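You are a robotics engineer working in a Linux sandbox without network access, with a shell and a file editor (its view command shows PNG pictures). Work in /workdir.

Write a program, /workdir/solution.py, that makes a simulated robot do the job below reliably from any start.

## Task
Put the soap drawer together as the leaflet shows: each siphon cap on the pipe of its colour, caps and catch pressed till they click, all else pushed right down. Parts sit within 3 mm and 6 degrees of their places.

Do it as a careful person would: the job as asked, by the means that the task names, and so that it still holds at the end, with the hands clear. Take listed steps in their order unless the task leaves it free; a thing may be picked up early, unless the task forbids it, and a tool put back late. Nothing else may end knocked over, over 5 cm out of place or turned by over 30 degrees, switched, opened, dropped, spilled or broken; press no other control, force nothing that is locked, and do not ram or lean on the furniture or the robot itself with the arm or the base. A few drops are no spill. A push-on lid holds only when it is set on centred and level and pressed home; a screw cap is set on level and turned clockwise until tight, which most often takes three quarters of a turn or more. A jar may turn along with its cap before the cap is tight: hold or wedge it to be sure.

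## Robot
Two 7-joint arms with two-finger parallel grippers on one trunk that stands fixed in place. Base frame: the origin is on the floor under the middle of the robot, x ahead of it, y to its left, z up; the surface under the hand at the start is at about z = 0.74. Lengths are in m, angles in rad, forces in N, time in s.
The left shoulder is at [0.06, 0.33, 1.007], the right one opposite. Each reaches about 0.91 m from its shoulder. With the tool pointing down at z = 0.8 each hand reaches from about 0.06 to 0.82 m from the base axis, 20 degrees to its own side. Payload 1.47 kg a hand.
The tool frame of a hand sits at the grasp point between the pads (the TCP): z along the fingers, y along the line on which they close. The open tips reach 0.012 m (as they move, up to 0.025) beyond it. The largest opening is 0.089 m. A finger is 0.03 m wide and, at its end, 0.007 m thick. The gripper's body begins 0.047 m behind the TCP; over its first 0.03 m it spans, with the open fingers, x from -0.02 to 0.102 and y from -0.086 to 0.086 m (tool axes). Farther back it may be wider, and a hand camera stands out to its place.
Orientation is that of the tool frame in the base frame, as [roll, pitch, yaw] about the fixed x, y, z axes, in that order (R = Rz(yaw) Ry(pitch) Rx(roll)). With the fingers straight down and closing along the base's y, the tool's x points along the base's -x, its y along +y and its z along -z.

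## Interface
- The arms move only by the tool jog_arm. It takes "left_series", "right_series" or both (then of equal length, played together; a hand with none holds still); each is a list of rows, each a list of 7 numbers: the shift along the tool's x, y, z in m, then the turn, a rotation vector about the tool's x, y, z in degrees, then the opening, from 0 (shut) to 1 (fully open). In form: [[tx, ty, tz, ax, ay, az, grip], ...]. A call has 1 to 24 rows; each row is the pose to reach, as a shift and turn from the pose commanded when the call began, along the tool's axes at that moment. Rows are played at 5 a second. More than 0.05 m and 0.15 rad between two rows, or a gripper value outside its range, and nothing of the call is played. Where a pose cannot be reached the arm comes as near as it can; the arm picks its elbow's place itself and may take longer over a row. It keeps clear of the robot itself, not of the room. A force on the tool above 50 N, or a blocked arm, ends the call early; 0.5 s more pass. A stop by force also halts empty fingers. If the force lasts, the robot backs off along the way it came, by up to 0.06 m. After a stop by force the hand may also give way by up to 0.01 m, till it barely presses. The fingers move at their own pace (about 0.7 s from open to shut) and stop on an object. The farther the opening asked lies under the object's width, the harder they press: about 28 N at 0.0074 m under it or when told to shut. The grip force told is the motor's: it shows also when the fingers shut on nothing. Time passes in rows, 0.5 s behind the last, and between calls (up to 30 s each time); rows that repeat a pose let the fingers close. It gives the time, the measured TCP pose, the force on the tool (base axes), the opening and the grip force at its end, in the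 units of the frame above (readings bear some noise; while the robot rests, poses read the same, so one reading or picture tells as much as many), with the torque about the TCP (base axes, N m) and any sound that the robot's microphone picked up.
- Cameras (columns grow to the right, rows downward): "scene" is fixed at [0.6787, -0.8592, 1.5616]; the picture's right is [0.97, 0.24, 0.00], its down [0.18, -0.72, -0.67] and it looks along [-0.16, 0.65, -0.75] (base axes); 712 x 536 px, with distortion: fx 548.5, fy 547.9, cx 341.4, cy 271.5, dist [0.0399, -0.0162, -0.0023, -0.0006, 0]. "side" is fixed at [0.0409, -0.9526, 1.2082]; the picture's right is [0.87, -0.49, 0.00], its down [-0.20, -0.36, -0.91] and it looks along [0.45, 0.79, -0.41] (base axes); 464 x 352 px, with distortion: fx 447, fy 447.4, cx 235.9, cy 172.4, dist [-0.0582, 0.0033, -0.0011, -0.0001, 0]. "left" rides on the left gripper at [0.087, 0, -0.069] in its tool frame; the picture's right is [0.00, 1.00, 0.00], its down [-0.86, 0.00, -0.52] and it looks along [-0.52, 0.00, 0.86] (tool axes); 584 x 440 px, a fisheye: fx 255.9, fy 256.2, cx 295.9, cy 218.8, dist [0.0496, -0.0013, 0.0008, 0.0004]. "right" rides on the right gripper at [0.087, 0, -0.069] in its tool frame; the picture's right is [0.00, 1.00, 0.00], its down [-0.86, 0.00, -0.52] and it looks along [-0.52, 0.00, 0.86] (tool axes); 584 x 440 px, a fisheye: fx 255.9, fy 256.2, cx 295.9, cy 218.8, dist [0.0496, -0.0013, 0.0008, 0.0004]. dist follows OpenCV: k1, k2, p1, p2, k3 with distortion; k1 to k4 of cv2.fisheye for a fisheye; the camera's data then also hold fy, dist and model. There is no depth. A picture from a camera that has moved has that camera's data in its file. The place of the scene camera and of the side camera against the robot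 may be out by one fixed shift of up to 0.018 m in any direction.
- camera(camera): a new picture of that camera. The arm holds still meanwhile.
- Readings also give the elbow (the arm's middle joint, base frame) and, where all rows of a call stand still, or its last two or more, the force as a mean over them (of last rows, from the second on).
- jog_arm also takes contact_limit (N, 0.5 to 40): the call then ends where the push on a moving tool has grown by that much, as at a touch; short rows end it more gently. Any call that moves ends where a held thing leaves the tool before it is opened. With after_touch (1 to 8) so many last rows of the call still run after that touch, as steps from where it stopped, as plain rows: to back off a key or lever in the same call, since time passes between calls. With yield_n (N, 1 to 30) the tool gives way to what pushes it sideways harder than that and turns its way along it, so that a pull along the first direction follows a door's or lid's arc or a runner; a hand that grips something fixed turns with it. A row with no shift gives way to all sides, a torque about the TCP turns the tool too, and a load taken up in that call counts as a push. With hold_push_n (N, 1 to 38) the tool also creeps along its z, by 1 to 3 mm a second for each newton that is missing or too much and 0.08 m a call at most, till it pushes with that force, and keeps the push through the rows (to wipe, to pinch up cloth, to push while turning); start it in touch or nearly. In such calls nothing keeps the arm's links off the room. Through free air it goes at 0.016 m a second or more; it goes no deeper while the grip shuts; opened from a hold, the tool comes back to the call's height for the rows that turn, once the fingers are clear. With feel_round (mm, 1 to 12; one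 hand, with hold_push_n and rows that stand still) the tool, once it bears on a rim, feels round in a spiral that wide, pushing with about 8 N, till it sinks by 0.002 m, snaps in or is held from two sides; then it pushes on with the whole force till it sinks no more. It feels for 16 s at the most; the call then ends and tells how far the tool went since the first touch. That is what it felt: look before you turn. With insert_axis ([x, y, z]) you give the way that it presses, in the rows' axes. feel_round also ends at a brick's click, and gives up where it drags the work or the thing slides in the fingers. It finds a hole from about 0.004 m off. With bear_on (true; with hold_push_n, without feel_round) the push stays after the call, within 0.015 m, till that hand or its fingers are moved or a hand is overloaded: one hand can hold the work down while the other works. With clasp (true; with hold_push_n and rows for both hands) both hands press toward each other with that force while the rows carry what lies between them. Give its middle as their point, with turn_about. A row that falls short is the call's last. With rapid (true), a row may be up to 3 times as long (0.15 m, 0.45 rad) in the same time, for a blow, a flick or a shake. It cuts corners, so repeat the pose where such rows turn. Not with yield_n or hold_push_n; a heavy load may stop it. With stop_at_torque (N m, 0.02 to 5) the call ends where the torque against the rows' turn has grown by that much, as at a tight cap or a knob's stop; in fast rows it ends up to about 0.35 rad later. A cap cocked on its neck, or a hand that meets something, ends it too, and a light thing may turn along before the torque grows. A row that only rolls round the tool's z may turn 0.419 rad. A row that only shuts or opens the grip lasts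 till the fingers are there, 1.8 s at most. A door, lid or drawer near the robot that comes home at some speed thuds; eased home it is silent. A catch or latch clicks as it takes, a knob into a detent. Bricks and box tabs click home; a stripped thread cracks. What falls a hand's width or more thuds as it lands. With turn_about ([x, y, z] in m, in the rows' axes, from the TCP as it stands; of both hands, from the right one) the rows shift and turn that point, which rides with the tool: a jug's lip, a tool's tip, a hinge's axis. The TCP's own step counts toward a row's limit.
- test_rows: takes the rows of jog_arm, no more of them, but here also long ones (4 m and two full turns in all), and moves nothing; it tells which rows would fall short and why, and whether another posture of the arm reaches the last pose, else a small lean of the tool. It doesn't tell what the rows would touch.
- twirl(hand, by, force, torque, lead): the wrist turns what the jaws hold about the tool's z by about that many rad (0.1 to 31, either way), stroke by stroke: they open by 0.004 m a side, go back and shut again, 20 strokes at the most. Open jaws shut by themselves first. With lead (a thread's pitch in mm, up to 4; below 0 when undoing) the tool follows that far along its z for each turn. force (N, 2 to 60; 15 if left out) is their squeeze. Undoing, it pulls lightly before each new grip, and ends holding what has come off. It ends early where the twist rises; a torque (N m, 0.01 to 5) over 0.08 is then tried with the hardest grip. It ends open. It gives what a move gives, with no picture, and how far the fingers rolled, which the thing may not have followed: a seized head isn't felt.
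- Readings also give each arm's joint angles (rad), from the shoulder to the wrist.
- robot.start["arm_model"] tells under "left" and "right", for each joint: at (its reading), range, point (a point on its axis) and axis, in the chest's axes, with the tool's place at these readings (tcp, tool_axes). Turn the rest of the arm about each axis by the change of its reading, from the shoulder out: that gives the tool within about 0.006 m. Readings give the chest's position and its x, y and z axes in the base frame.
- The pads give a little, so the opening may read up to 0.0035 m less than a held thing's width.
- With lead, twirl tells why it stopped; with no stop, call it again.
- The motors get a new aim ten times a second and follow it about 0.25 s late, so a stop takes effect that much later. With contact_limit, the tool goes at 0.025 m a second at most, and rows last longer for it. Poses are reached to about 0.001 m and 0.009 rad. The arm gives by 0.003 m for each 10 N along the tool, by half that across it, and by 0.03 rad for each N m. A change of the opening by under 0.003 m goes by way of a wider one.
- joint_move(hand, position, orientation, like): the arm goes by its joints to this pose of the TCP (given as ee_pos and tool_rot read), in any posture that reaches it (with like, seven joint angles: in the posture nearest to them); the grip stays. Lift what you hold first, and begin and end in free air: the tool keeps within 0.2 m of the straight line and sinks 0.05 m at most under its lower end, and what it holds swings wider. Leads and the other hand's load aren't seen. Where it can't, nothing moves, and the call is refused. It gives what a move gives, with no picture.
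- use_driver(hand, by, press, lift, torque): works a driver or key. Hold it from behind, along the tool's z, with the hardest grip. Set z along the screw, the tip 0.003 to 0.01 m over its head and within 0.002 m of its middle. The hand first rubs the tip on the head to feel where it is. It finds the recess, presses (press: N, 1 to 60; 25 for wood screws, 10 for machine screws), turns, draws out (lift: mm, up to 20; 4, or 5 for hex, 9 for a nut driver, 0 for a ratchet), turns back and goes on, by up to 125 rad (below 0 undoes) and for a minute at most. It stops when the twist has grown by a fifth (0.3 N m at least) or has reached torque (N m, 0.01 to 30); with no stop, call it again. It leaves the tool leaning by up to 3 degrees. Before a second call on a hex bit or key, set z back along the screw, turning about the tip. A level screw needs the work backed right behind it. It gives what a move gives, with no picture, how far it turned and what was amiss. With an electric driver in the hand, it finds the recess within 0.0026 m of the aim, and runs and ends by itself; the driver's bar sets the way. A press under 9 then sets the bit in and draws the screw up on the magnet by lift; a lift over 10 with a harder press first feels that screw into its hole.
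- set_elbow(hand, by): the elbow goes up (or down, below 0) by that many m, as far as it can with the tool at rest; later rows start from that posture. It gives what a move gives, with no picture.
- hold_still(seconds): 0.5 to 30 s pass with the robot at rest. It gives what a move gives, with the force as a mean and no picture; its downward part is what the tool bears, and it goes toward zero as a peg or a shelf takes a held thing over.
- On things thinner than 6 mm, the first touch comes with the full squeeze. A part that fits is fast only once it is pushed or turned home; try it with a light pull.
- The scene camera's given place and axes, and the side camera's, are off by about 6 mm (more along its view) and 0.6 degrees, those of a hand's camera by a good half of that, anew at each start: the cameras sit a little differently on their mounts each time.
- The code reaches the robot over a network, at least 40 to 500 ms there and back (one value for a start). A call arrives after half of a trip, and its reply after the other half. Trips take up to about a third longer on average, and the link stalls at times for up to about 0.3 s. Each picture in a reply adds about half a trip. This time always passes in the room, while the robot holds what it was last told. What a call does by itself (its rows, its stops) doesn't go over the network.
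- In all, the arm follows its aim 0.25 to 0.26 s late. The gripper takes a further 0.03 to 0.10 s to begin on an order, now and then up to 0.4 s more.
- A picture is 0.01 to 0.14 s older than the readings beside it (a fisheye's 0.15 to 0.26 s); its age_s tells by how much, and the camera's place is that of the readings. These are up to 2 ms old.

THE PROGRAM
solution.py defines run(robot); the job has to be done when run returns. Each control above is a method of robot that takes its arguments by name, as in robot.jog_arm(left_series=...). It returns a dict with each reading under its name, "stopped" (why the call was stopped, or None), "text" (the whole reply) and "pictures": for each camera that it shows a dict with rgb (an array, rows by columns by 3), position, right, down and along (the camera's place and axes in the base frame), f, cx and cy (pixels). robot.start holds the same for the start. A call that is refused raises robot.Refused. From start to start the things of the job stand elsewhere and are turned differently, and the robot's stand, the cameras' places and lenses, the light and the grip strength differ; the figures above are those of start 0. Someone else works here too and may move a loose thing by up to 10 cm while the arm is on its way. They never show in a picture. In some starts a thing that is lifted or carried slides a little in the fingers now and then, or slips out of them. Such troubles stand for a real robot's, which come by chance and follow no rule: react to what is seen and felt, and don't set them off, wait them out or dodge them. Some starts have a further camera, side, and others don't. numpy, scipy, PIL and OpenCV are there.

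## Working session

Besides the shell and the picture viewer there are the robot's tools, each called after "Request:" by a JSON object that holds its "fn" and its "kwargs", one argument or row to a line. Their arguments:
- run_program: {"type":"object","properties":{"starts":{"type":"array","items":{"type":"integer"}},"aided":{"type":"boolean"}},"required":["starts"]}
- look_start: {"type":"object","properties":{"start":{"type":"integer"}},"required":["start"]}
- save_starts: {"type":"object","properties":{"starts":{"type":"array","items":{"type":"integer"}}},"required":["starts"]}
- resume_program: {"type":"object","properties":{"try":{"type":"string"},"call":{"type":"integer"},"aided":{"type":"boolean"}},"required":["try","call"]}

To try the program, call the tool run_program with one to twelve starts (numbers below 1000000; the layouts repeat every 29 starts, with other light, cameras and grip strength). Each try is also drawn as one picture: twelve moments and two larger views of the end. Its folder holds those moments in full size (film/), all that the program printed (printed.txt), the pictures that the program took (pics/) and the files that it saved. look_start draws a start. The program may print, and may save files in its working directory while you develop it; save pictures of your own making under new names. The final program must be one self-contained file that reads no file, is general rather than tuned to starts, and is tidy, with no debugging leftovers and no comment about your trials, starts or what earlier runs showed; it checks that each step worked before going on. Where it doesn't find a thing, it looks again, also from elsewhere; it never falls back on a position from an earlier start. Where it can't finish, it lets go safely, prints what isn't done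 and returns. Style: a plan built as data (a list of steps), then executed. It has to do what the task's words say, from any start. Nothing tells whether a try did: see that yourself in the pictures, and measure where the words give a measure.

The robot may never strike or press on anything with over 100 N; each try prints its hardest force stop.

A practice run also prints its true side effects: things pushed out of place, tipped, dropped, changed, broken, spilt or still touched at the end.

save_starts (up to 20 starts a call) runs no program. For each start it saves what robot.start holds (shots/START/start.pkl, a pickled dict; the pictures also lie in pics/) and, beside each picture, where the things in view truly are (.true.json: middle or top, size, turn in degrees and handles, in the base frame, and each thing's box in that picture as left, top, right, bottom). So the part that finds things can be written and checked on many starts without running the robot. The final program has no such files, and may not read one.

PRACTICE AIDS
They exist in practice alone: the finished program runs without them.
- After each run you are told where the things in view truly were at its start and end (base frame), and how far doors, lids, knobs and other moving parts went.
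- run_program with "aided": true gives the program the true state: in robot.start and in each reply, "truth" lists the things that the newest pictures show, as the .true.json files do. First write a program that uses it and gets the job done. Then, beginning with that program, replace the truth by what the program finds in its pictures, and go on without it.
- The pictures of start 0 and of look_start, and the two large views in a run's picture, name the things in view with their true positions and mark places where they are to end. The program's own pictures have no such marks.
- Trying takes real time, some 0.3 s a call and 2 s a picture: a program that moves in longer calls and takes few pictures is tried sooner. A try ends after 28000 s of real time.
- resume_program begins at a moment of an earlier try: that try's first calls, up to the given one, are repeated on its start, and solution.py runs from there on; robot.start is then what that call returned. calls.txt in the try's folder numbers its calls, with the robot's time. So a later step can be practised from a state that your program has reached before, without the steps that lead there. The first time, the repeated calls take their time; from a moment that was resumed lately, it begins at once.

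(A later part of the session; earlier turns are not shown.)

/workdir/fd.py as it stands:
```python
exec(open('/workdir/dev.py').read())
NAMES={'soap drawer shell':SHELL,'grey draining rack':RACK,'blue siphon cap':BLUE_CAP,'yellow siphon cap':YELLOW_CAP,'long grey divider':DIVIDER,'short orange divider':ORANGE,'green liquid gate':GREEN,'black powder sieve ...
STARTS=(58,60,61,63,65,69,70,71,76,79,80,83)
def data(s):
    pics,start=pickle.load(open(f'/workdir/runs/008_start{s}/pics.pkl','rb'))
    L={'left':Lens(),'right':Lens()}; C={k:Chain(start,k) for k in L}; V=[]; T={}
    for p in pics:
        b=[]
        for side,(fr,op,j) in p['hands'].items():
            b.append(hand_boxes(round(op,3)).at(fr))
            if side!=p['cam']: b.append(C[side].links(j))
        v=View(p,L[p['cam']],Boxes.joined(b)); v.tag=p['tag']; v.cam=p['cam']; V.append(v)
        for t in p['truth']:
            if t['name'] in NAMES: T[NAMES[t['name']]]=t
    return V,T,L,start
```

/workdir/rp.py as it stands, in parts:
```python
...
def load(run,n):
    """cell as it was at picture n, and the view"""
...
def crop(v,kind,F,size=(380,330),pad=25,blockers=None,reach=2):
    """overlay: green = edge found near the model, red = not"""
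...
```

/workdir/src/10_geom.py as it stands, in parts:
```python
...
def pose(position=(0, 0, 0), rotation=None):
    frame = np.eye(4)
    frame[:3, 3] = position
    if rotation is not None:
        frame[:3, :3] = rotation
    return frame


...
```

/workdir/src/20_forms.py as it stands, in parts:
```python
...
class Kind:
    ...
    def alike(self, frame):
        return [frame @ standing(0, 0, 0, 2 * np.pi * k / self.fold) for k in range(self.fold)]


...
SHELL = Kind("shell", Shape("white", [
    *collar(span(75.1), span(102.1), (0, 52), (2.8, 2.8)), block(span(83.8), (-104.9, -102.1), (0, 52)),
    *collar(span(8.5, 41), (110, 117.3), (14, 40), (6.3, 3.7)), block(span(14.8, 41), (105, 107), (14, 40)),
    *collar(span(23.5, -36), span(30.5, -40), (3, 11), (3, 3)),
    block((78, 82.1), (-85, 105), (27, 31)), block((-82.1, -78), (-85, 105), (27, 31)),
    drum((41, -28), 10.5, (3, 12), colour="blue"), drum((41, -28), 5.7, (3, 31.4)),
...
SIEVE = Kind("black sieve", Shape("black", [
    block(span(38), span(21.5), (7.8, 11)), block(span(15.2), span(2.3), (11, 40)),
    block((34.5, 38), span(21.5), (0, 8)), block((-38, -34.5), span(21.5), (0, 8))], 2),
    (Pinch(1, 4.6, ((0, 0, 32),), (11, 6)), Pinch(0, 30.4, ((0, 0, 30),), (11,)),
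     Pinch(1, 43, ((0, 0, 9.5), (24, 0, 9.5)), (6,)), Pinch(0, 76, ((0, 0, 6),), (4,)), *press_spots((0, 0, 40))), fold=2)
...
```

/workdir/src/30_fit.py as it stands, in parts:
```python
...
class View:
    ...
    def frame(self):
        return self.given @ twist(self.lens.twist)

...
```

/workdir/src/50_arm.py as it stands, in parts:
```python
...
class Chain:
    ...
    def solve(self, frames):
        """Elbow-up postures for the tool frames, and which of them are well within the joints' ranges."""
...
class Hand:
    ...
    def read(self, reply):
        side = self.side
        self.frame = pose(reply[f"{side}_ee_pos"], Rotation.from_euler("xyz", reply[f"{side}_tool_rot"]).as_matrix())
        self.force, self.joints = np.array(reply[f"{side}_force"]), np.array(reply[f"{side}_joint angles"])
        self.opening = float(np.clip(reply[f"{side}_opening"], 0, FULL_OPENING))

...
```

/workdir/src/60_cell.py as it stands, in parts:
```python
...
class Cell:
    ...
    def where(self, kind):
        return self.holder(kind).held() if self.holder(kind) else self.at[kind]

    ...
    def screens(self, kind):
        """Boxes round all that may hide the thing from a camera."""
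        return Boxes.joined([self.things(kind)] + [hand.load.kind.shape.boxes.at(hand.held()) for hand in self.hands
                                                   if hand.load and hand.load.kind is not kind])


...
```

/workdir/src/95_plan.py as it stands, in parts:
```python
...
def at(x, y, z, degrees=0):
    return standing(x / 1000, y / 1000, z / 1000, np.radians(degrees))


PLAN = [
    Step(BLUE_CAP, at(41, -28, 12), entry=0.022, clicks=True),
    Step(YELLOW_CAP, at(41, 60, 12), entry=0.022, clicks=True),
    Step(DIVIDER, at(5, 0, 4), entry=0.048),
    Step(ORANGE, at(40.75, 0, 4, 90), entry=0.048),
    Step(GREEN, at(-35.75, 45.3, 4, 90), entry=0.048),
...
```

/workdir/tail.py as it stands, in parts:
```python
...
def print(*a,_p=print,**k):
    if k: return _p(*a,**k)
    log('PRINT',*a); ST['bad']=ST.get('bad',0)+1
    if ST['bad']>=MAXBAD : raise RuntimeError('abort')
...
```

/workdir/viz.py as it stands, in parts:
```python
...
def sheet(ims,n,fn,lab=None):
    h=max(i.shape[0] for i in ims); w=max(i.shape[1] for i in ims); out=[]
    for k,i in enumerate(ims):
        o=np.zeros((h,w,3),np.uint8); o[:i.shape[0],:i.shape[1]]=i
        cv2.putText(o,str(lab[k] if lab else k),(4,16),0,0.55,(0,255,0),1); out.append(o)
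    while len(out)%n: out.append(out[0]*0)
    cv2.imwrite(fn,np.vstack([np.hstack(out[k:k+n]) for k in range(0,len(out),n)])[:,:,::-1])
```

View /workdir/v/a.png

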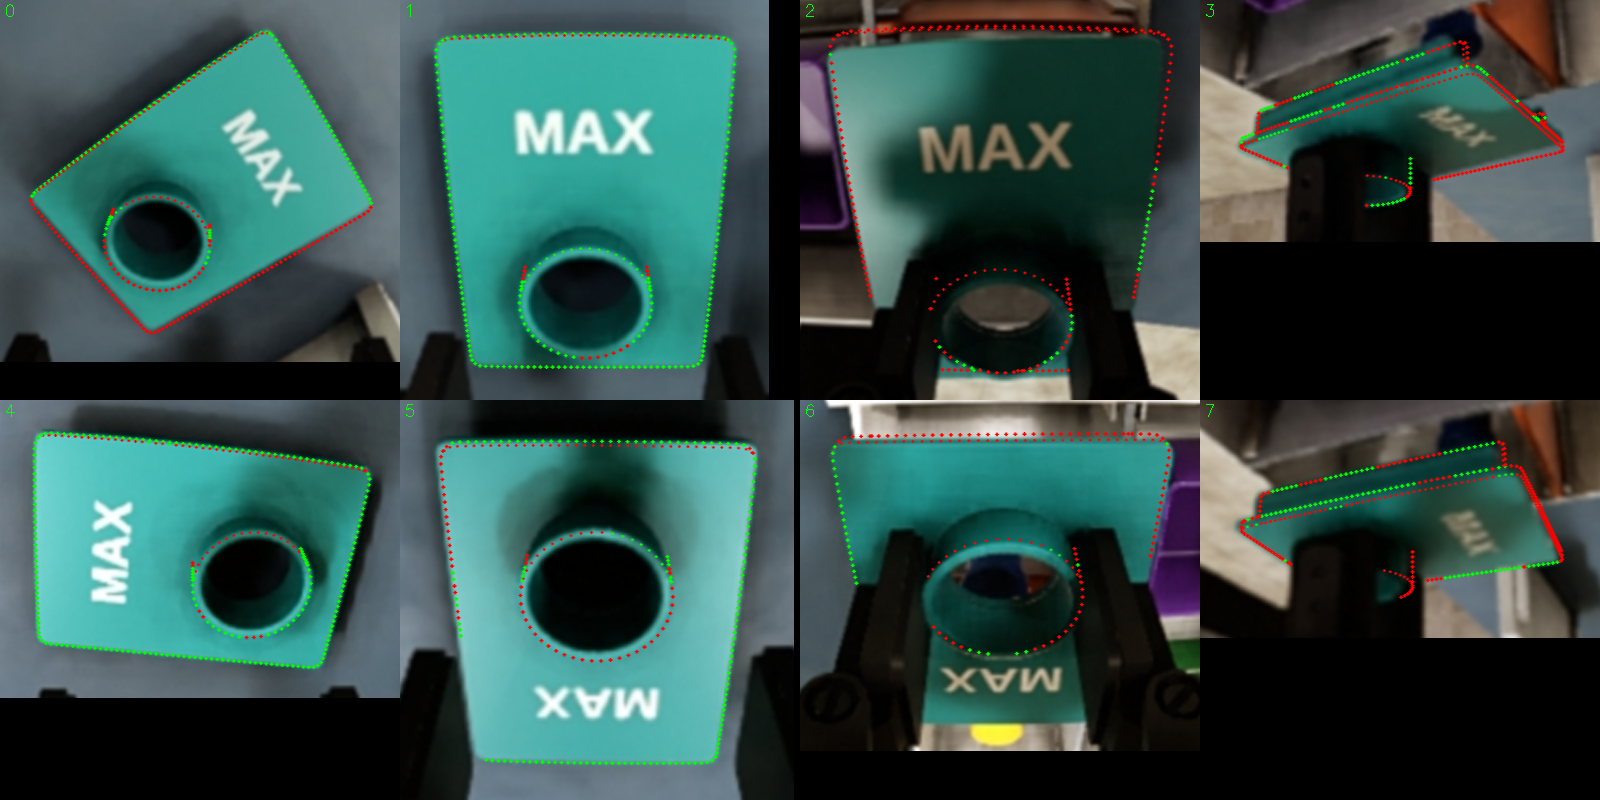

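```bash
cd /workdir && cat > q6.py <<'E'
exec(open('rp.py').read())
T={}
for n in range(1,17): T.update(load('014_start157',n)[0].truth)
for k,t in T.items(): print(k.name,t['size'],np.round(np.ptp(k.shape.corners,axis=0),4),t.get('foot_top_z'))
E
python q6.py; for s in 173; do echo == $s; awk '/DONE green/{f=1} f{print} /DONE black/{exit}' runs/014_start$s/log.txt | grep -v -E "TROUBLE|regroup" | cut -c1-175 | awk '{$1=$1};1' | sed -n 1,100p; done
```

```text
shell [0.168, 0.226, 0.052] [0.168 0.226 0.052] [0.74, 0.792]
long grey divider [0.015, 0.202, 0.048] [0.015 0.202 0.048] [0.74, 0.764]
orange divider [0.068, 0.003, 0.048] [0.003 0.068 0.048] [0.748, 0.796]
green gate [0.078, 0.003, 0.044] [0.003 0.078 0.044] [0.748, 0.792]
purple cup [0.046, 0.06, 0.036] [0.045 0.059 0.035] [0.74, 0.776]
black sieve [0.076, 0.043, 0.04] [0.076 0.043 0.04 ] [0.74, 0.78]
teal cover [0.074, 0.102, 0.029] [0.074 0.102 0.029] [0.74, 0.769]
white front panel [0.182, 0.024, 0.068] [0.181 0.024 0.068] [0.74, 0.808]
blue cap [0.024, 0.024, 0.032] [0.024 0.024 0.032] [0.74, 0.772]
yellow cap [0.024, 0.024, 0.032] [0.024 0.024 0.032] [0.74, 0.772]
red catch [0.028, 0.015, 0.028] [0.028 0.014 0.028] [0.74, 0.768]
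rack [0.17, 0.25, 0.024] [0.17  0.25  0.024] [0.74, 0.764]
== 173
290 486 ==== DONE green gate
290 486 carry_out
290 486 locate black sieve
293 491 refit black sieve r55 0.44 d [-1.1 -0.4 -2. ] 3.1deg err [-0. 0. 0.]
293 491 slide shell [l w3 o19 t0 c0.00]
293 491 seize shell [l w3 o19 t0 c0.00]
296 495 refit shell l56 0.63 d [ 0.1 -1. -0.4] 0.1deg err [-1. -1. 0.]
296 495 refit shell l56 0.63 d [ 0.1 -1. -0.4] 0.1deg err [-1. -1. 0.]
299 501 feel 5.0 True left [-1. -1. 1.4] F [-0.2 0.4 -0.2]
302 504 opening 0.0 -> 2.8 F [ 0.3 0.4 -0.1]
303 509 feel 14.0 True left [0.5 0.3 0.1] F [-0.7 0.4 1.8] z0.2
304 510 opening 19.0 -> 18.6 F [ 0.9 -0.2 -0.6]
305 512 locate shell
310 520 refit shell l57 0.61 d [-0.6 -0.7 0.1] 0.6deg err [-0. -0. 0.]
310 520 locate black sieve
315 527 refit black sieve r58 0.44 d [ 0. 0. -0.] 0.0deg err [-0. 0. 0.]
315 527 seize black sieve [r w5 o21 t0 c0.01]
318 532 refit black sieve r59 0.55 d [-0.6 -1.2 0. ] 0.2deg err [-1. -1. 0.]
318 532 refit black sieve r59,r58 0.40 d [-0.2 -0.1 -0. ] 0.2deg err [-1. -0. -0.]
321 536 feel 5.0 True left [-0.3 0.4 -0.6] F [ 0.7 -0.2 0.3]
323 538 opening 0.0 -> 3.6 F [-0.4 0.4 0.4]
324 540 insert black sieve [r w5 o12 t0 c0.07]
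325 540 ~ short {'right hand would fall short': 'row 8, 9, 10 (row 8: joint 1 at its end (1 is at the shoulder); short by 0.04 m and 0.035 rad; another post
326 540 ~ short {'right hand would fall short': 'row 9, 10, 11, 12, 13 (row 9: joint 1 at its end (1 is at the shoulder); short by 0.026 m and 0.035 rad; an
327 540 ~ short {'right hand would fall short': 'row 10, 11, 12, 13, 14, 15, 16 (row 10: joint 1 at its end (1 is at the shoulder); short by 0.038 m and 0.0
328 540 ~ short {'right hand would fall short': 'row 15, 16, 17, 18, 19, 20, 21, 22, 23, 24 (row 15: joint 1, 7 at its end (1 is at the shoulder); short by
329 540 ~ short {'right hand would fall short': 'row 15, 16, 17, 18, 19, 20, 21, 22, 23, 24 (row 15: joint 1, 7 at its end (1 is at the shoulder); short by
330 540 ~ short {'right hand would fall short': 'row 15, 16, 17, 18, 19, 20, 21, 22, 23, 24 (row 15: joint 1, 7 at its end (1 is at the shoulder); short by
330 540 unwind right
332 543 ~ short {'right hand would fall short': 'row 6, 7 (row 6: joint 1 at its end (1 is at the shoulder); short by 0.004 m and 0.0 rad; another posture o
333 543 ~ short {'right hand would fall short': 'row 6, 7, 8, 9, 10 (row 6: joint 1 at its end (1 is at the shoulder); short by 0.024 m and 0.017 rad; anoth
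334 543 ~ short {'right hand would fall short': 'row 4, 5, 6, 7, 8, 9, 10 (row 4: joint 1 at its end (1 is at the shoulder); short by 0.006 m and 0.0 rad; a
335 543 ~ short {'right hand would fall short': 'row 15, 16, 17, 18, 19, 20, 21, 22, 23, 24 (row 15: joint 1, 7 at its end (1 is at the shoulder); short by
336 543 ~ short {'right hand would fall short': 'row 14, 15, 16, 17, 18, 19, 20, 21, 22, 23, 24 (row 14: joint 1, 7 at its end (1 is at the shoulder); short
337 543 ~ short {'right hand would fall short': 'row 14, 15, 16, 17, 18, 19, 20, 21, 22, 23, 24 (row 14: joint 1, 7 at its end (1 is at the shoulder); short
337 543 unwind right
339 545 ~ short {'right hand would fall short': 'row 6, 7 (row 6: joint 1 at its end (1 is at the shoulder); short by 0.004 m and 0.0 rad; another posture o
340 545 ~ short {'right hand would fall short': 'row 6, 7, 8, 9, 10 (row 6: joint 1 at its end (1 is at the shoulder); short by 0.025 m and 0.017 rad; anoth
341 545 ~ short {'right hand would fall short': 'row 4, 5, 6, 7, 8, 9, 10 (row 4: joint 1 at its end (1 is at the shoulder); short by 0.006 m and 0.0 rad; a
342 545 ~ short {'right hand would fall short': 'row 15, 16, 17, 18, 19, 20, 21, 22, 23, 24 (row 15: joint 1, 7 at its end (1 is at the shoulder); short by
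343 545 ~ short {'right hand would fall short': 'row 14, 15, 16, 17, 18, 19, 20, 21, 22, 23, 24 (row 14: joint 1, 7 at its end (1 is at the shoulder); short
344 545 ~ short {'right hand would fall short': 'row 14, 15, 16, 17, 18, 19, 20, 21, 22, 23, 24 (row 14: joint 1, 7 at its end (1 is at the shoulder); short
344 545 PRINT black sieve: the right hand found no way
344 545 locate shell
347 550 refit shell l60 0.60 d [-0.1 1. -0.2] 0.1deg err [-0. 1. 0.]
347 550 insert black sieve [r w5 o12 t0 c0.07]
350 554 ~ short {'right hand would fall short': 'row 6, 7 (row 6: joint 1 at its end (1 is at the shoulder); short by 0.006 m and 0.0 rad; another posture o
351 554 ~ short {'right hand would fall short': 'row 6, 7, 8, 9, 10 (row 6: joint 1 at its end (1 is at the shoulder); short by 0.026 m and 0.035 rad; anoth
352 554 ~ short {'right hand would fall short': 'row 4, 5, 6, 7, 8, 9, 10 (row 4: joint 1 at its end (1 is at the shoulder); short by 0.007 m and 0.0 rad; a
353 554 ~ short {'right hand would fall short': 'row 15, 16, 17, 18, 19, 20, 21, 22, 23, 24 (row 15: joint 1, 7 at its end (1 is at the shoulder); short by
354 554 ~ short {'right hand would fall short': 'row 14, 15, 16, 17, 18, 19, 20, 21, 22, 23, 24 (row 14: joint 1, 7 at its end (1 is at the shoulder); short
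355 554 ~ short {'right hand would fall short': 'row 14, 15, 16, 17, 18, 19, 20, 21, 22, 23, 24 (row 14: joint 1, 7 at its end (1 is at the shoulder); short
355 554 unwind right
357 556 ~ short {'right hand would fall short': 'row 6, 7 (row 6: joint 1 at its end (1 is at the shoulder); short by 0.006 m and 0.0 rad; another posture o
358 556 ~ short {'right hand would fall short': 'row 6, 7, 8, 9, 10 (row 6: joint 1 at its end (1 is at the shoulder); short by 0.026 m and 0.017 rad; anoth
359 556 ~ short {'right hand would fall short': 'row 4, 5, 6, 7, 8, 9, 10 (row 4: joint 1 at its end (1 is at the shoulder); short by 0.007 m and 0.0 rad; a
360 556 ~ short {'right hand would fall short': 'row 15, 16, 17, 18, 19, 20, 21, 22, 23, 24 (row 15: joint 1, 7 at its end (1 is at the shoulder); short by
361 556 ~ short {'right hand would fall short': 'row 14, 15, 16, 17, 18, 19, 20, 21, 22, 23, 24 (row 14: joint 1, 7 at its end (1 is at the shoulder); short
362 556 ~ short {'right hand would fall short': 'row 14, 15, 16, 17, 18, 19, 20, 21, 22, 23, 24 (row 14: joint 1, 7 at its end (1 is at the shoulder); short
362 556 unwind right
364 558 ~ short {'right hand would fall short': 'row 6, 7 (row 6: joint 1 at its end (1 is at the shoulder); short by 0.006 m and 0.0 rad; another posture o
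365 558 ~ short {'right hand would fall short': 'row 6, 7, 8, 9, 10 (row 6: joint 1 at its end (1 is at the shoulder); short by 0.026 m and 0.017 rad; anoth
366 558 ~ short {'right hand would fall short': 'row 4, 5, 6, 7, 8, 9, 10 (row 4: joint 1 at its end (1 is at the shoulder); short by 0.007 m and 0.0 rad; a
367 558 ~ short {'right hand would fall short': 'row 15, 16, 17, 18, 19, 20, 21, 22, 23, 24 (row 15: joint 1, 7 at its end (1 is at the shoulder); short by
368 558 ~ short {'right hand would fall short': 'row 14, 15, 16, 17, 18, 19, 20, 21, 22, 23, 24 (row 14: joint 1, 7 at its end (1 is at the shoulder); short
369 558 ~ short {'right hand would fall short': 'row 14, 15, 16, 17, 18, 19, 20, 21, 22, 23, 24 (row 14: joint 1, 7 at its end (1 is at the shoulder); short
369 558 PRINT black sieve: the right hand found no way
369 558 locate shell
372 563 refit shell l61 0.67 d [-0.5 -0.2 0.3] 0.2deg err [-1. 1. 0.]
372 563 insert black sieve [r w5 o12 t0 c0.07]
375 568 ~ short {'right hand would fall short': 'row 6, 7 (row 6: joint 1 at its end (1 is at the shoulder); short by 0.005 m and 0.0 rad; another posture o
376 568 ~ short {'right hand would fall short': 'row 6, 7, 8, 9, 10 (row 6: joint 1 at its end (1 is at the shoulder); short by 0.025 m and 0.017 rad; anoth
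377 568 ~ short {'right hand would fall short': 'row 4, 5, 6, 7, 8, 9, 10 (row 4: joint 1 at its end (1 is at the shoulder); short by 0.005 m and 0.0 rad; a
378 568 ~ short {'right hand would fall short': 'row 15, 16, 17, 18, 19, 20, 21, 22, 23, 24 (row 15: joint 1, 7 at its end (1 is at the shoulder); short by
379 568 ~ short {'right hand would fall short': 'row 14, 15, 16, 17, 18, 19, 20, 21, 22, 23, 24 (row 14: joint 1, 7 at its end (1 is at the shoulder); short
380 568 ~ short {'right hand would fall short': 'row 14, 15, 16, 17, 18, 19, 20, 21, 22, 23, 24 (row 14: joint 1, 7 at its end (1 is at the shoulder); short
380 568 unwind right
382 569 ~ short {'right hand would fall short': 'row 6, 7 (row 6: joint 1 at its end (1 is at the shoulder); short by 0.005 m and 0.0 rad; another posture o
383 569 ~ short {'right hand would fall short': 'row 6, 7, 8, 9, 10 (row 6: joint 1 at its end (1 is at the shoulder); short by 0.025 m and 0.017 rad; anoth
384 569 ~ short {'right hand would fall short': 'row 4, 5, 6, 7, 8, 9, 10 (row 4: joint 1 at its end (1 is at the shoulder); short by 0.006 m and 0.0 rad; a
385 569 ~ short {'right hand would fall short': 'row 15, 16, 17, 18, 19, 20, 21, 22, 23, 24 (row 15: joint 1, 7 at its end (1 is at the shoulder); short by
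386 569 ~ short {'right hand would fall short': 'row 14, 15, 16, 17, 18, 19, 20, 21, 22, 23, 24 (row 14: joint 1, 7 at its end (1 is at the shoulder); short
387 569 ~ short {'right hand would fall short': 'row 14, 15, 16, 17, 18, 19, 20, 21, 22, 23, 24 (row 14: joint 1, 7 at its end (1 is at the shoulder); short
387 569 unwind right
389 571 ~ short {'right hand would fall short': 'row 6, 7 (row 6: joint 1 at its end (1 is at the shoulder); short by 0.005 m and 0.0 rad; another posture o
390 571 ~ short {'right hand would fall short': 'row 6, 7, 8, 9, 10 (row 6: joint 1 at its end (1 is at the shoulder); short by 0.025 m and 0.017 rad; anoth
391 571 ~ short {'right hand would fall short': 'row 4, 5, 6, 7, 8, 9, 10 (row 4: joint 1 at its end (1 is at the shoulder); short by 0.006 m and 0.0 rad; a
392 571 ~ short {'right hand would fall short': 'row 15, 16, 17, 18, 19, 20, 21, 22, 23, 24 (row 15: joint 1, 7 at its end (1 is at the shoulder); short by
393 571 ~ short {'right hand would fall short': 'row 14, 15, 16, 17, 18, 19, 20, 21, 22, 23, 24 (row 14: joint 1, 7 at its end (1 is at the shoulder); short
394 571 ~ short {'right hand would fall short': 'row 14, 15, 16, 17, 18, 19, 20, 21, 22, 23, 24 (row 14: joint 1, 7 at its end (1 is at the shoulder); short
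394 571 PRINT black sieve: the right hand found no way
394 571 locate shell
397 577 refit shell l62 0.67 d [ 0.5 -0.1 -0.1] 0.1deg err [-1. 0. 0.]
397 577 insert black sieve [r w5 o12 t0 c0.07]
400 582 ~ short {'right hand would fall short': 'row 6, 7 (row 6: joint 1 at its end (1 is at the shoulder); short by 0.006 m and 0.0 rad; another posture o
401 582 ~ short {'right hand would fall short': 'row 6, 7, 8, 9, 10 (row 6: joint 1 at its end (1 is at the shoulder); short by 0.025 m and 0.017 rad; anoth
402 582 ~ short {'right hand would fall short': 'row 4, 5, 6, 7, 8, 9, 10 (row 4: joint 1 at its end (1 is at the shoulder); short by 0.007 m and 0.0 rad; a
403 582 ~ short {'right hand would fall short': 'row 15, 16, 17, 18, 19, 20, 21, 22, 23, 24 (row 15: joint 1, 7 at its end (1 is at the shoulder); short by
404 582 ~ short {'right hand would fall short': 'row 14, 15, 16, 17, 18, 19, 20, 21, 22, 23, 24 (row 14: joint 1, 7 at its end (1 is at the shoulder); short
405 582 ~ short {'right hand would fall short': 'row 14, 15, 16, 17, 18, 19, 20, 21, 22, 23, 24 (row 14: joint 1, 7 at its end (1 is at the shoulder); short
```

```bash
cd /workdir && awk '/DONE green/{f=1} f{print} /DONE black/{exit}' runs/014_start173/log.txt | grep -v -E "TROUBLE|regroup|short" | cut -c1-150 | awk '{$1=$1};1' | sed -n 33,110p; sed -n 322,334p runs/014_start173/calls.txt | cut -c1-300; cat > q7.py <<'E'
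exec(open('rp.py').read())
for n in (59,60,61):
    c,v=load('014_start173',n); h=c.hands[1]; print(np.round(h.joints,2),np.round(h.frame[:3,3],3),np.round(h.chain.solve(h.frame)[0],2))
print(h.chain.range.T, h.chain.zero); G=c.at[SHELL]@PLAN[5].place; print(G[:3,3])
for w in SIEVE.alike(G): print(np.round(h.chain.solve(pose(0.06*Z)@w@h.load.grasp.frame)[0],2))
E
python q7.py
```

```text
372 563 refit shell l61 0.67 d [-0.5 -0.2 0.3] 0.2deg err [-1. 1. 0.]
372 563 insert black sieve [r w5 o12 t0 c0.07]
380 568 unwind right
387 569 unwind right
394 571 PRINT black sieve: the right hand found no way
394 571 locate shell
397 577 refit shell l62 0.67 d [ 0.5 -0.1 -0.1] 0.1deg err [-1. 0. 0.]
397 577 insert black sieve [r w5 o12 t0 c0.07]
405 582 unwind right
412 584 unwind right
420 596 refit shell r63,l64 0.62 d [ 0. -0.5 -0.5] 0.0deg err [-1. -0. -0.]
420 596 gauge r63,l64 0.56 [0.56, 0.56, 0.56, 0.56] 0.56 [-0.4 -0.7 -0.2] r[0.2 0.2 0.2] err [-1. -0. 0.]
422 599 feel 5.0 True left [-1.3 -0.2 0.6] F [0.8 0.1 0.5] z55.4
429 610 feel 5.0 True left [ 0.7 -0.5 2.1] F [-0.4 0.1 1.2] z3.9
430 612 push 10.0 F [-2. -1.9 9.3] tool [617.8 51.1 789.1] z3.6
431 613 push 1.0 F [ 0.1 -0.3 0.7] tool [617.2 50.3 789.7] z4.2
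432 614 opening 11.6 -> 12.1 F [-0.2 0.4 -1.1]
433 617 clicked False
433 617 inspect black sieve
441 630 refit shell l65,l66 0.71 d [0.4 0.7 1. ] 0.1deg err [-0. 1. 1.]
441 630 refit black sieve l65,l66 0.32 d [3.1 0.7 4.2] 1.6deg err [2. 2. 5.]
441 630 => seen True off [-0.7 3.1 4.4] r[ 1.6 -0.2 -0.2] [2.6 4.38 1.64]
441 630 press black sieve
446 639 feel 5.0 False left [-0.7 -1. 4.2] F [0. 0. 0.5]
447 641 push 10.0 F [-2.5 1.8 9.7] tool [617.5 49.4 808.3]
448 642 push 1.0 F [-0.5 0.3 0.8] tool [615.9 50. 808.2]
449 644 inspect black sieve
455 650 refit shell l67,l68 0.63 d [ 0. -0.5 -0.5] 0.1deg err [-1. 0. 0.]
455 650 refit black sieve l67,l68 0.39 d [-2.7 -0.2 3.1] 2.5deg err [-0. 1. 8.]
455 650 => seen True off [-0.4 0.3 7.5] r[-0.6 0.8 -0.7] [0.53 7.54 1.22]
455 650 press black sieve
461 660 feel 5.0 False left [0.5 0.3 4.8] F [-0.1 -0.3 -0.2]
462 662 push 10.0 F [-1.8 1.9 9.4] tool [618.1 49. 808.1]
463 664 push 1.0 F [ 0.4 -0.6 0.6] tool [617. 49.3 808.2]
464 666 inspect black sieve
470 671 refit shell l69,l70 0.65 d [ 0.1 0.4 -0.2] 0.1deg err [-1. 0. 0.]
470 671 refit black sieve l69,l70 0.36 d [-1.2 -1.2 -5.1] 1.1deg err [-0. -0. 3.]
470 671 => seen True off [ 0.8 -0.9 2.4] r[-1.1 1.4 0.1] [1.39 2.41 1.74]
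470 671 seize black sieve [l w5 o14 t2 c0.06]
474 679 refit black sieve l71 0.40 d [-1.3 -4.2 2.4] 2.9deg err [-1. -5. 5.]
474 679 refit black sieve l71,l69,l70 0.38 d [-0.5 -0.2 -1. ] 1.7deg err [-1. -0. 2.]
476 683 feel 5.0 True left [-0.4 -0.5 -0.9] F [-1. 0. -0.4]
478 685 opening 0.0 -> 4.1 F [ 1. -0.6 2.2]
479 687 insert black sieve [l w5 o12 t0 c0.06]
486 697 refit shell l72,r73 0.44 d [-1.8 -0.4 -0.4] 0.3deg err [ 0. 0. -0.]
486 697 gauge l72,r73 0.49 [0.21, 0.49, 0.49, 0.49, 0.21, 0.25] 0.5 [0.7 0.9 3.8] r[ 0.2 -0.1 0.6] err [-0. -1. 0.]
487 701 feel 5.0 True left [ 0.8 -1. 0.6] F [0. 0.5 0.6] z55.3
495 712 feel 5.0 False left [ 0.2 -0.6 8.1] F [-0.2 -0.3 0.4] z9.8
496 714 push 10.0 F [-1.6 2.1 8.4] tool [615.2 49.4 799.8] z9.7
497 716 push 15.0 F [-3.4 2.9 14. ] tool [615.7 49. 799.7] z9.6
498 717 push 1.0 F [-0.3 -0.1 1. ] tool [613.9 50.3 799.7] z9.6
499 718 opening 11.6 -> 12.1 F [-0.1 -0.1 0.1]
500 721 clicked False
500 721 inspect black sieve
509 735 refit shell l74,l75 0.66 d [-0.3 -0.1 0.7] 0.1deg err [-1. -0. 0.]
509 735 refit black sieve l74,l75 0.36 d [-1.5 -0.2 -1.7] 1.9deg err [-1. -0. 4.]
509 735 => seen True off [ 0.2 -1.5 3.9] r[ -1.7 2.4 179.9] [1. 3.92 1.89]
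509 735 press black sieve
515 744 feel 5.0 False left [0.4 0.7 4.8] F [ 0.1 -0.1 1.1]
516 746 push 10.0 F [-2.6 1.4 10.4] tool [615.8 50.2 808.2]
517 747 push 1.0 F [ 0.7 -1.5 3.2] tool [614.6 50.7 808.6]
518 749 inspect black sieve
524 755 refit shell l76,l77 0.65 d [ 0.6 0.1 -0.3] 0.0deg err [-1. 0. 0.]
524 755 refit black sieve l76,l77 0.41 d [-0.3 1.4 -1.6] 1.8deg err [-0. -0. 2.]
524 755 => seen True off [-1.2 -1.8 2.3] r[ -0.4 -4.4 -179.8] [1.39 2.3 2.8 ]
524 755 press black sieve
530 766 feel 5.0 False left [ 0.5 -0.1 4.9] F [-0.3 -0.4 0.3]
531 768 push 10.0 F [-2.8 1.6 10.3] tool [616.2 50.4 808.2]
532 769 push 1.0 F [ 0.7 -0.3 0.9] tool [614.3 51.4 808.5]
533 771 inspect black sieve
539 777 refit shell l78,l79 0.65 d [-0.2 -0.1 0.1] 0.0deg err [-1. -0. 0.]
539 777 refit black sieve l78,l79 0.44 d [-0.2 -0.1 -1.7] 0.8deg err [-1. -0. 1.]
539 777 => seen True off [-1.1 -2. 0.6] r[ -0.8 4.1 179.9] [1.67 0.57 2.67]
539 777 ==== DONE black sieve
322 537.1 s jog_arm
323 538.5 s jog_arm
324 540.3 s jog_arm
325 540.5 s test_rows
326 540.6 s test_rows
327 540.7 s test_rows
328 540.8 s test_rows
329 541.0 s test_rows
330 541.1 s test_rows
331 542.9 s jog_arm
332 543.2 s test_rows
333 543.3 s test_rows
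334 543.4 s test_rows
[ 2.84 -1.15 -2.06  1.11 -0.96  1.37 -0.66] [ 0.714 -0.165  0.83 ] [[ 0.25  0.86  0.    1.16  0.    1.12 -1.06]]
[ 2.91 -0.9  -1.95  0.86 -0.84  1.76 -0.74] [ 0.678 -0.174  1.042] [[ 0.25  0.66 -0.    0.9  -0.    1.58 -1.06]]
[ 2.91 -0.9  -1.95  0.86 -0.84  1.76 -0.74] [ 0.678 -0.174  1.042] [[ 0.25  0.66 -0.    0.9  -0.    1.58 -1.06]]
[[-3.054 -2.025 -3.054 -0.052 -3.054 -1.658 -3.054]
 [ 3.054  2.059  3.054  3.159  3.054  3.107  3.054]] [ 1.417 -0.548 -0.838  2.13  -0.404  1.412 -2.415]
[0.616 0.05  0.744]
[[ 0.61  0.84 -0.    1.14 -0.01  1.16 -0.96]]
[[0.6  0.84 0.   1.15 0.01 1.15 2.17]]
```

```bash
cd /workdir && for f in runs/01[24]_*/log.txt; do echo "${f:5:12} "; awk '/DONE red/{f=1} f' $f | grep -E "refit shell|gauge|feel|=> seen|FLIP|refit white" | cut -c11-150 | awk '{$1=$1};1' | sed -n 1,14p; done 2>/dev/null | head -130
```

```text
012_start118 
012_start119 
012_start123 
refit white front panel r100 0.23 d [-1.3 0.9 0. ] 1.2deg err [-1. 2. 0.]
refit white front panel r100,r101 0.46 d [12.1 -0.4 0.9] 2.1deg err [ 4. -1. -1.]
refit white front panel r102 0.79 d [-4.1 1.5 2. ] 2.4deg err [2. 0. 1.]
refit white front panel r102,r103 0.57 d [-0.6 0.3 0.3] 0.5deg err [1. 0. 1.]
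refit white front panel r104 0.46 d [ 4.8 -1.9 -3.2] 8.9deg err [ 1. -0. -2.]
refit white front panel r104,r105 0.49 d [ 1.1 -0.1 1. ] 5.1deg err [ 5. -1. -1.]
refit white front panel r106 0.83 d [-5.3 1.7 1.8] 3.5deg err [2. 0. 1.]
refit white front panel r106,r107 0.56 d [-0.6 0.3 0.4] 0.5deg err [1. 0. 1.]
refit white front panel r108 0.38 d [ 0. -1.6 0. ] 2.1deg err [ 1. -1. 1.]
refit white front panel r108,r109 0.55 d [0.4 1.3 0.1] 2.1deg err [2. 0. 1.]
012_start127 
012_start128 
012_start134 
refit white front panel r84 0.29 d [-1.3 -1.7 0. ] 1.3deg err [-1. -2. -0.]
refit white front panel r84,r85 0.35 alt1 d [ 7.1 -0.9 3.9] 3.1deg err [ 0. -2. -1.]
refit white front panel r86 0.63 d [-1.7 1.5 0.5] 1.0deg err [-1. -0. -0.]
refit white front panel r86,r87 0.45 d [ 1.2 -1.2 -0.6] 0.8deg err [-0. -1. -1.]
refit white front panel r88 0.39 alt1 d [-6.5 -0.4 -3.4] 3.0deg err [-5. -2. -4.]
refit white front panel r88,r89 0.40 alt1 d [5.3 1.6 4.5] 3.8deg err [-1. 0. 1.]
refit white front panel r90 0.63 d [ 0. -0.1 -0.2] 0.2deg err [-1. -0. 0.]
refit white front panel r90,r91 0.40 d [-0.6 -0.2 0.3] 0.4deg err [-1. -0. 1.]
012_start137 
refit white front panel r94 0.53 d [ 1.5 -1.1 -0. ] 0.3deg err [ 0. 1. -0.]
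refit white front panel r95 0.68 d [-0.1 -0.5 0.1] 0.2deg err [-0. 0. -0.]
refit white front panel r95,r94 0.63 d [-0.1 -0.5 -0.1] 0.2deg err [-0. 0. -0.]
feel 5.0 True left [0.3 0.3 0.3] F [-0.2 -0.1 0. ]
refit shell r96,l97 0.54 d [0.3 1.9 0.2] 0.0deg err [-1. 1. 0.]
gauge r96,l97 0.49 [0.47, 0.49, 0.49, 0.23, 0.24, 0.24] 0.5 [-0.5 -0.5 -1.4] r[-0.4 0.2 0.4] err [-0. -1. 1.]
feel 5.0 True left [ 0.4 0.4 -0.4] F [-0.7 0.5 -0.4] z54.9
feel 5.0 False left [ 0.1 0.3 54.1] F [ 0.3 0.1 -0.3] z53.0
refit shell r98,l99 0.60 d [ 0.1 0.2 -0.2] 0.0deg err [-1. 1. 0.]
gauge r98,l99 0.49 [0.49, 0.49, 0.49, 0.24, 0.24, 0.24] 0.5 [-0.3 -0.1 0.1] r[-0.1 0.2 0.1] err [-0. -2. 1.]
feel 5.0 True left [ 0.1 0. -0.2] F [-1.3 -0.8 -1.1] z54.8
feel 5.0 False left [ 0.6 0.1 54.3] F [0.4 0.5 0.7] z53.0
refit shell r100,l101 0.61 d [-0.3 0. 0. ] 0.0deg err [-1. 1. 0.]
gauge r100,l101 0.49 [0.49, 0.49, 0.49, 0.25, 0.25, 0.25] 0.5 [-0.4 0.2 -0.4] r[-0.1 0.2 -0.2] err [ 0. -1. 1.]
012_start141 
refit white front panel r103 0.44 d [1.9 0.9 0. ] 0.3deg err [0. 2. 0.]
refit white front panel r104 0.73 d [-0.8 -1.4 -0.1] 0.3deg err [-1. 1. -0.]
refit white front panel r104,r103 0.48 d [-0.2 -1.4 0.3] 0.5deg err [-0. 1. 0.]
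feel 5.0 True left [-0.4 0.2 0.3] F [-0.9 -1.1 -0.1]
refit shell r105,l106 0.51 d [-0.8 1.7 -0.7] 0.2deg err [-1. 2. -0.]
gauge r105,l106 0.59 [0.59, 0.6, 0.6, 0.34, 0.34, 0.34] 0.6 [-0.3 -0.1 2. ] r[ 0. -0.1 0.4] err [ 1. 0. -2.]
feel 5.0 True left [-0.2 0.2 -0.2] F [ 0.5 0.6 -0.5] z54.5
feel 5.0 False left [-0. 0.2 52. ] F [ 0.4 0. -1.3] z50.2
refit shell r107,l108 0.51 d [ 1.1 -0.4 0.3] 0.0deg err [ 1. 2. -0.]
gauge r107,l108 0.59 [0.59, 0.59, 0.59, 0.31, 0.31, 0.31] 0.59 [ 0.2 -0.3 -1.7] r[0.2 0.1 0.3] err [ 1. -0. 0.]
feel 5.0 True left [ 1. -0.6 0.7] F [-0.5 -0.7 -0.2] z55.8
feel 5.0 False left [ 0.7 0. 53.6] F [1.1 0.1 0.5] z52.1
refit shell r109,l110 0.50 d [-0.1 -0. 0.1] 0.1deg err [ 0. 2. -0.]
gauge r109,l110 0.61 [0.61, 0.61, 0.61, 0.31, 0.32, 0.32] 0.61 [0.4 0. 0. ] r[ 0.4 -0.1 0.1] err [ 1. -1. -0.]
014_start147 
refit white front panel r89 0.63 d [ 2.1 0.1 -0.2] 0.1deg err [ 2. 2. -0.]
refit shell r90 0.68 d [ 1. 1.7 -0.4] 0.0deg err [1. 1. 0.]
refit shell r90 0.68 d [ 1. 1.7 -0.4] 0.0deg err [1. 1. 0.]
feel 5.0 True left [ 0.2 -0. -0.4] F [ 0.7 -0.6 0.3]
feel 14.0 True left [-0.6 -0.5 -0.1] F [0.2 1.1 0.7] z0.0
refit shell r91 0.62 d [0.3 0.5 0.1] 0.3deg err [1. 1. 0.]
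refit white front panel r92 0.59 d [-0.1 0. 0.1] 0.2deg err [ 2. 2. -0.]
refit white front panel r93 0.59 d [-1.1 -0.6 0. ] 0.3deg err [ 1. 1. -0.]
refit white front panel r93,r92 0.55 d [-0.3 -0.5 0.2] 0.3deg err [2. 1. 0.]
feel 5.0 True left [0.9 0.3 0.2] F [-0.3 -0.2 -0.4]
refit shell r94,l95 0.56 d [-1.2 -0.6 0.2] 0.1deg err [-0. 0. 0.]
gauge r94,l95 0.53 [0.53, 0.54, 0.54, 0.54] 0.54 [ 0.1 -0.4 0.7] r[-0.3 0. 0.6] err [ 1. -2. -0.]
feel 5.0 True left [1.1 0.7 0.9] F [ 0.6 -0.4 -1. ] z56.2
feel 5.0 False left [ 0.2 0.3 51.9] F [-0.6 0.8 -0.6] z50.7
014_start148 
refit white front panel r106 0.76 d [-0.3 2.7 -0. ] 0.2deg err [1. 3. 0.]
refit white front panel r107 0.64 d [-1.4 -1. -0.1] 0.2deg err [-0. 2. -0.]
refit white front panel r107,r106 0.63 d [-0.8 -0.9 0.4] 0.3deg err [1. 2. 1.]
feel 5.0 True left [ 0.3 0.3 -0.1] F [-0.8 -0.4 0.4]
refit shell r108,l109 0.50 d [ 2.1 -0.7 -0. ] 0.1deg err [ 1. -0. 0.]
gauge r108,l109 0.68 [0.68, 0.68, 0.68, 0.67] 0.68 [ 0.4 0.2 -0.2] r[-0. -0.1 -0.3] err [ 0. -0. -0.]
feel 5.0 True left [-0.3 0.1 -0.7] F [-0.3 0.2 -1. ] z54.3
feel 5.0 False left [0.2 0.3 3.3] F [-0.5 -0.4 0.3] z1.8
refit shell r110,r111 0.65 d [1.3 0.9 0.1] 0.1deg err [1. 0. 0.]
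refit white front panel r110,r111 0.79 d [ 0.9 -1.3 -0.6] 0.6deg err [ 2. -0. 0.]
=> seen True off [1.3 0.9 0.8] r[ 0.5 -0. 0.4] [1.43 0.85 0.6 ]
014_start150 
refit white front panel r82 0.78 d [-0.8 1.4 0.1] 0.0deg err [-0. 2. 0.]
refit white front panel r83 0.69 d [ 0.1 -1.5 -0.1] 0.3deg err [ 0. 1. -0.]
refit white front panel r83,r82 0.51 d [ 0.3 -0.5 0.1] 0.4deg err [0. 2. 0.]
feel 5.0 True left [-0.2 0.3 1.2] F [-0.2 0. -0.2]
refit shell r84,l85 0.58 d [ 2. -0.1 -0.1] 0.2deg err [1. 0. 0.]
gauge r84,l85 0.67 [0.67, 0.66, 0.67, 0.66] 0.67 [-0.6 -0.1 -0.9] r[0.3 0. 0.2] err [0. 1. 1.]
feel 5.0 True left [ 0.9 -0.5 -0.1] F [-0.7 -0.1 -1.2] z55.1
feel 5.0 False left [0.2 0.8 3.9] F [ 0.4 0. -0.1] z2.6
refit shell l86,l87 0.51 d [-0.1 0.7 -0.1] 0.3deg err [ 0. -0. 0.]
refit white front panel l86,l87 0.71 d [ 1.4 -0.6 -1. ] 0.9deg err [ 1. -0. 0.]
=> seen True off [0.5 1.4 0.9] r[ 0.9 0.1 -0.1] [1.07 0.94 0.92]
014_start152 
refit white front panel r116 0.41 d [-0.8 0.6 0. ] 0.4deg err [ 1. -1. 0.]
refit white front panel r117 0.70 d [-0.5 -0.2 -0.1] 0.5deg err [ 0. -1. -0.]
refit white front panel r117,r116 0.53 d [-0.4 -0.3 -0.1] 0.3deg err [ 0. -1. -0.]
feel 5.0 True left [-0.3 -0.1 -0.2] F [ 0. 0.3 -0.6]
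refit shell r118,l119 0.43 d [0.9 0.4 0.1] 0.1deg err [ 1. -1. -0.]
gauge r118,l119 0.61 [0.51, 0.61, 0.62, 0.6] 0.62 [ 2.9 -0.1 0.8] r[ 0.1 -0.1 -0.6] err [-0. 2. -1.]
feel 5.0 True left [ 0. -1.1 0.4] F [ 0.6 -0.2 -0.9] z55.3
feel 5.0 False left [1. 0.9 2.1] F [-0.6 -0.5 1.1] z0.6
refit shell r120,r121 0.57 d [-0.6 -2. 0. ] 0.1deg err [-1. 0. -0.]
refit white front panel r120,r121 0.41 d [ 2.4 -0.3 -0.7] 0.2deg err [ 1. -1. -1.]
=> seen True off [ 0.3 2.4 -0.5] r[ 0. -0. -0.2] [ 2.38 -0.53 0.21]
014_start156 
refit white front panel r86 0.38 d [-0.2 0.7 -0. ] 0.1deg err [-1. 1. -0.]
refit white front panel r87 0.73 d [ 0. -0.7 0. ] 0.1deg err [-1. 0. -0.]
refit white front panel r87,r86 0.52 d [-0.2 -0.1 -0.1] 0.1deg err [-1. 1. -0.]
feel 5.0 True left [0.1 0. 0.4] F [-0.5 0.1 0.6]
refit shell r88,l89 0.55 d [ 0.4 0.6 -0.3] 0.0deg err [ 0. -0. -1.]
gauge r88,l89 0.59 [0.35, 0.47, 0.47, 0.59, 0.12, 0.12] 0.6 [-0.7 0.8 2.9] r[0.6 2.2 0.4] err [-0. -1. -1.]
feel 5.0 True left [-0.8 0.5 -0.9] F [ 0.1 0.2 -1. ] z53.3
feel 5.0 False left [ 0.4 0.3 53.2] F [0.5 0.4 0.5] z51.2
push 10.0 {'feel_round': 3} F [0.4 0.2 1.1] tool [ 704.8 -121.5 823. ] z0.6
refit shell r90,r91 0.47 d [ 1.8 -1.9 0.6] 0.1deg err [-0. -0. -0.]
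refit white front panel r90,r91 0.25 d [-0.5 0.2 -0.8] 0.3deg err [ 0. -1. -1.]
=> seen True off [ 0.2 0.5 -0.3] r[0. 0. 0.3] [ 0.49 -0.29 0.3 ]
014_start157 
014_start160 
refit white front panel r80 0.59 d [ 0.1 3.3 -0.2] 0.5deg err [-1. 2. -0.]
refit white front panel r81 0.61 d [ 0.1 -2.1 0.1] 0.4deg err [-1. -0. -0.]
refit white front panel r81,r80 0.46 d [-0.1 -2.1 0.4] 0.3deg err [-1. -0. 0.]
feel 5.0 True left [0.3 0.1 0.9] F [-0.9 0.1 0.7]
refit shell r82,l83 0.49 d [ 1.3 -0.5 -0.2] 0.5deg err [ 1. -0. 0.]
gauge r82,l83 0.62 [0.62, 0.63, 0.62, 0.62] 0.63 [ 1. 0.1 -0.1] r[ 0.3 -0.1 0. ] err [0. 0. 1.]
feel 5.0 True left [-0. 0.2 -0.8] F [ 0. -0.1 0.1] z54.5
feel 5.0 False left [0.4 0.3 3.2] F [ 0.5 -0.4 0.2] z1.7
refit shell l84,l85 0.47 d [ 1.6 -0.3 -0. ] 0.1deg err [ 2. -0. 0.]
refit white front panel l84,l85 0.62 d [-0.3 -0. -1.6] 0.1deg err [ 2. 1. -1.]
```

```bash
cd /workdir && awk '/DONE red/{f=1} f' runs/014_start147/log.txt | grep -E "refit shell|=> seen|refit white" | cut -c11-150 | awk '{$1=$1};1' | sed -n 9,14p; cat > q8.py <<'E'
exec(open('rp.py').read())
ims=[]
for run,ns in (('014_start147',(96,97)),('014_start152',(120,121)),('014_start156',(90,91))):
    for n in ns:
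        c,v=load(run,n+1 if 0 else n)
        ims.append(crop(v,SHELL,c.where(SHELL),size=(520,420),pad=15,blockers=c.screens(SHELL)))
sheet(ims,3,'v/a.png')
E
python q8.py
```

```text
refit shell r96,r97 0.46 d [ 2.7 1.4 -0.4] 0.1deg err [ 3. 0. -0.]
refit white front panel r96,r97 0.37 d [-4. -0.4 -1.4] 0.3deg err [-0. -1. -1.]
=> seen True off [ 0.2 4. -0.5] r[0. 0. 0.3] [ 4.03 -0.47 0.28]
refit white front panel r98 0.49 d [0.7 2. 0. ] 0.2deg err [ 0. 1. -1.]
refit white front panel r98,r96,r97 0.31 d [0.7 0. 0.1] 0.0deg err [ 0. -1. -1.]
refit shell r99,l100 0.53 d [-3.6 -0.1 0.4] 0.3deg err [-0. 0. 0.]
```

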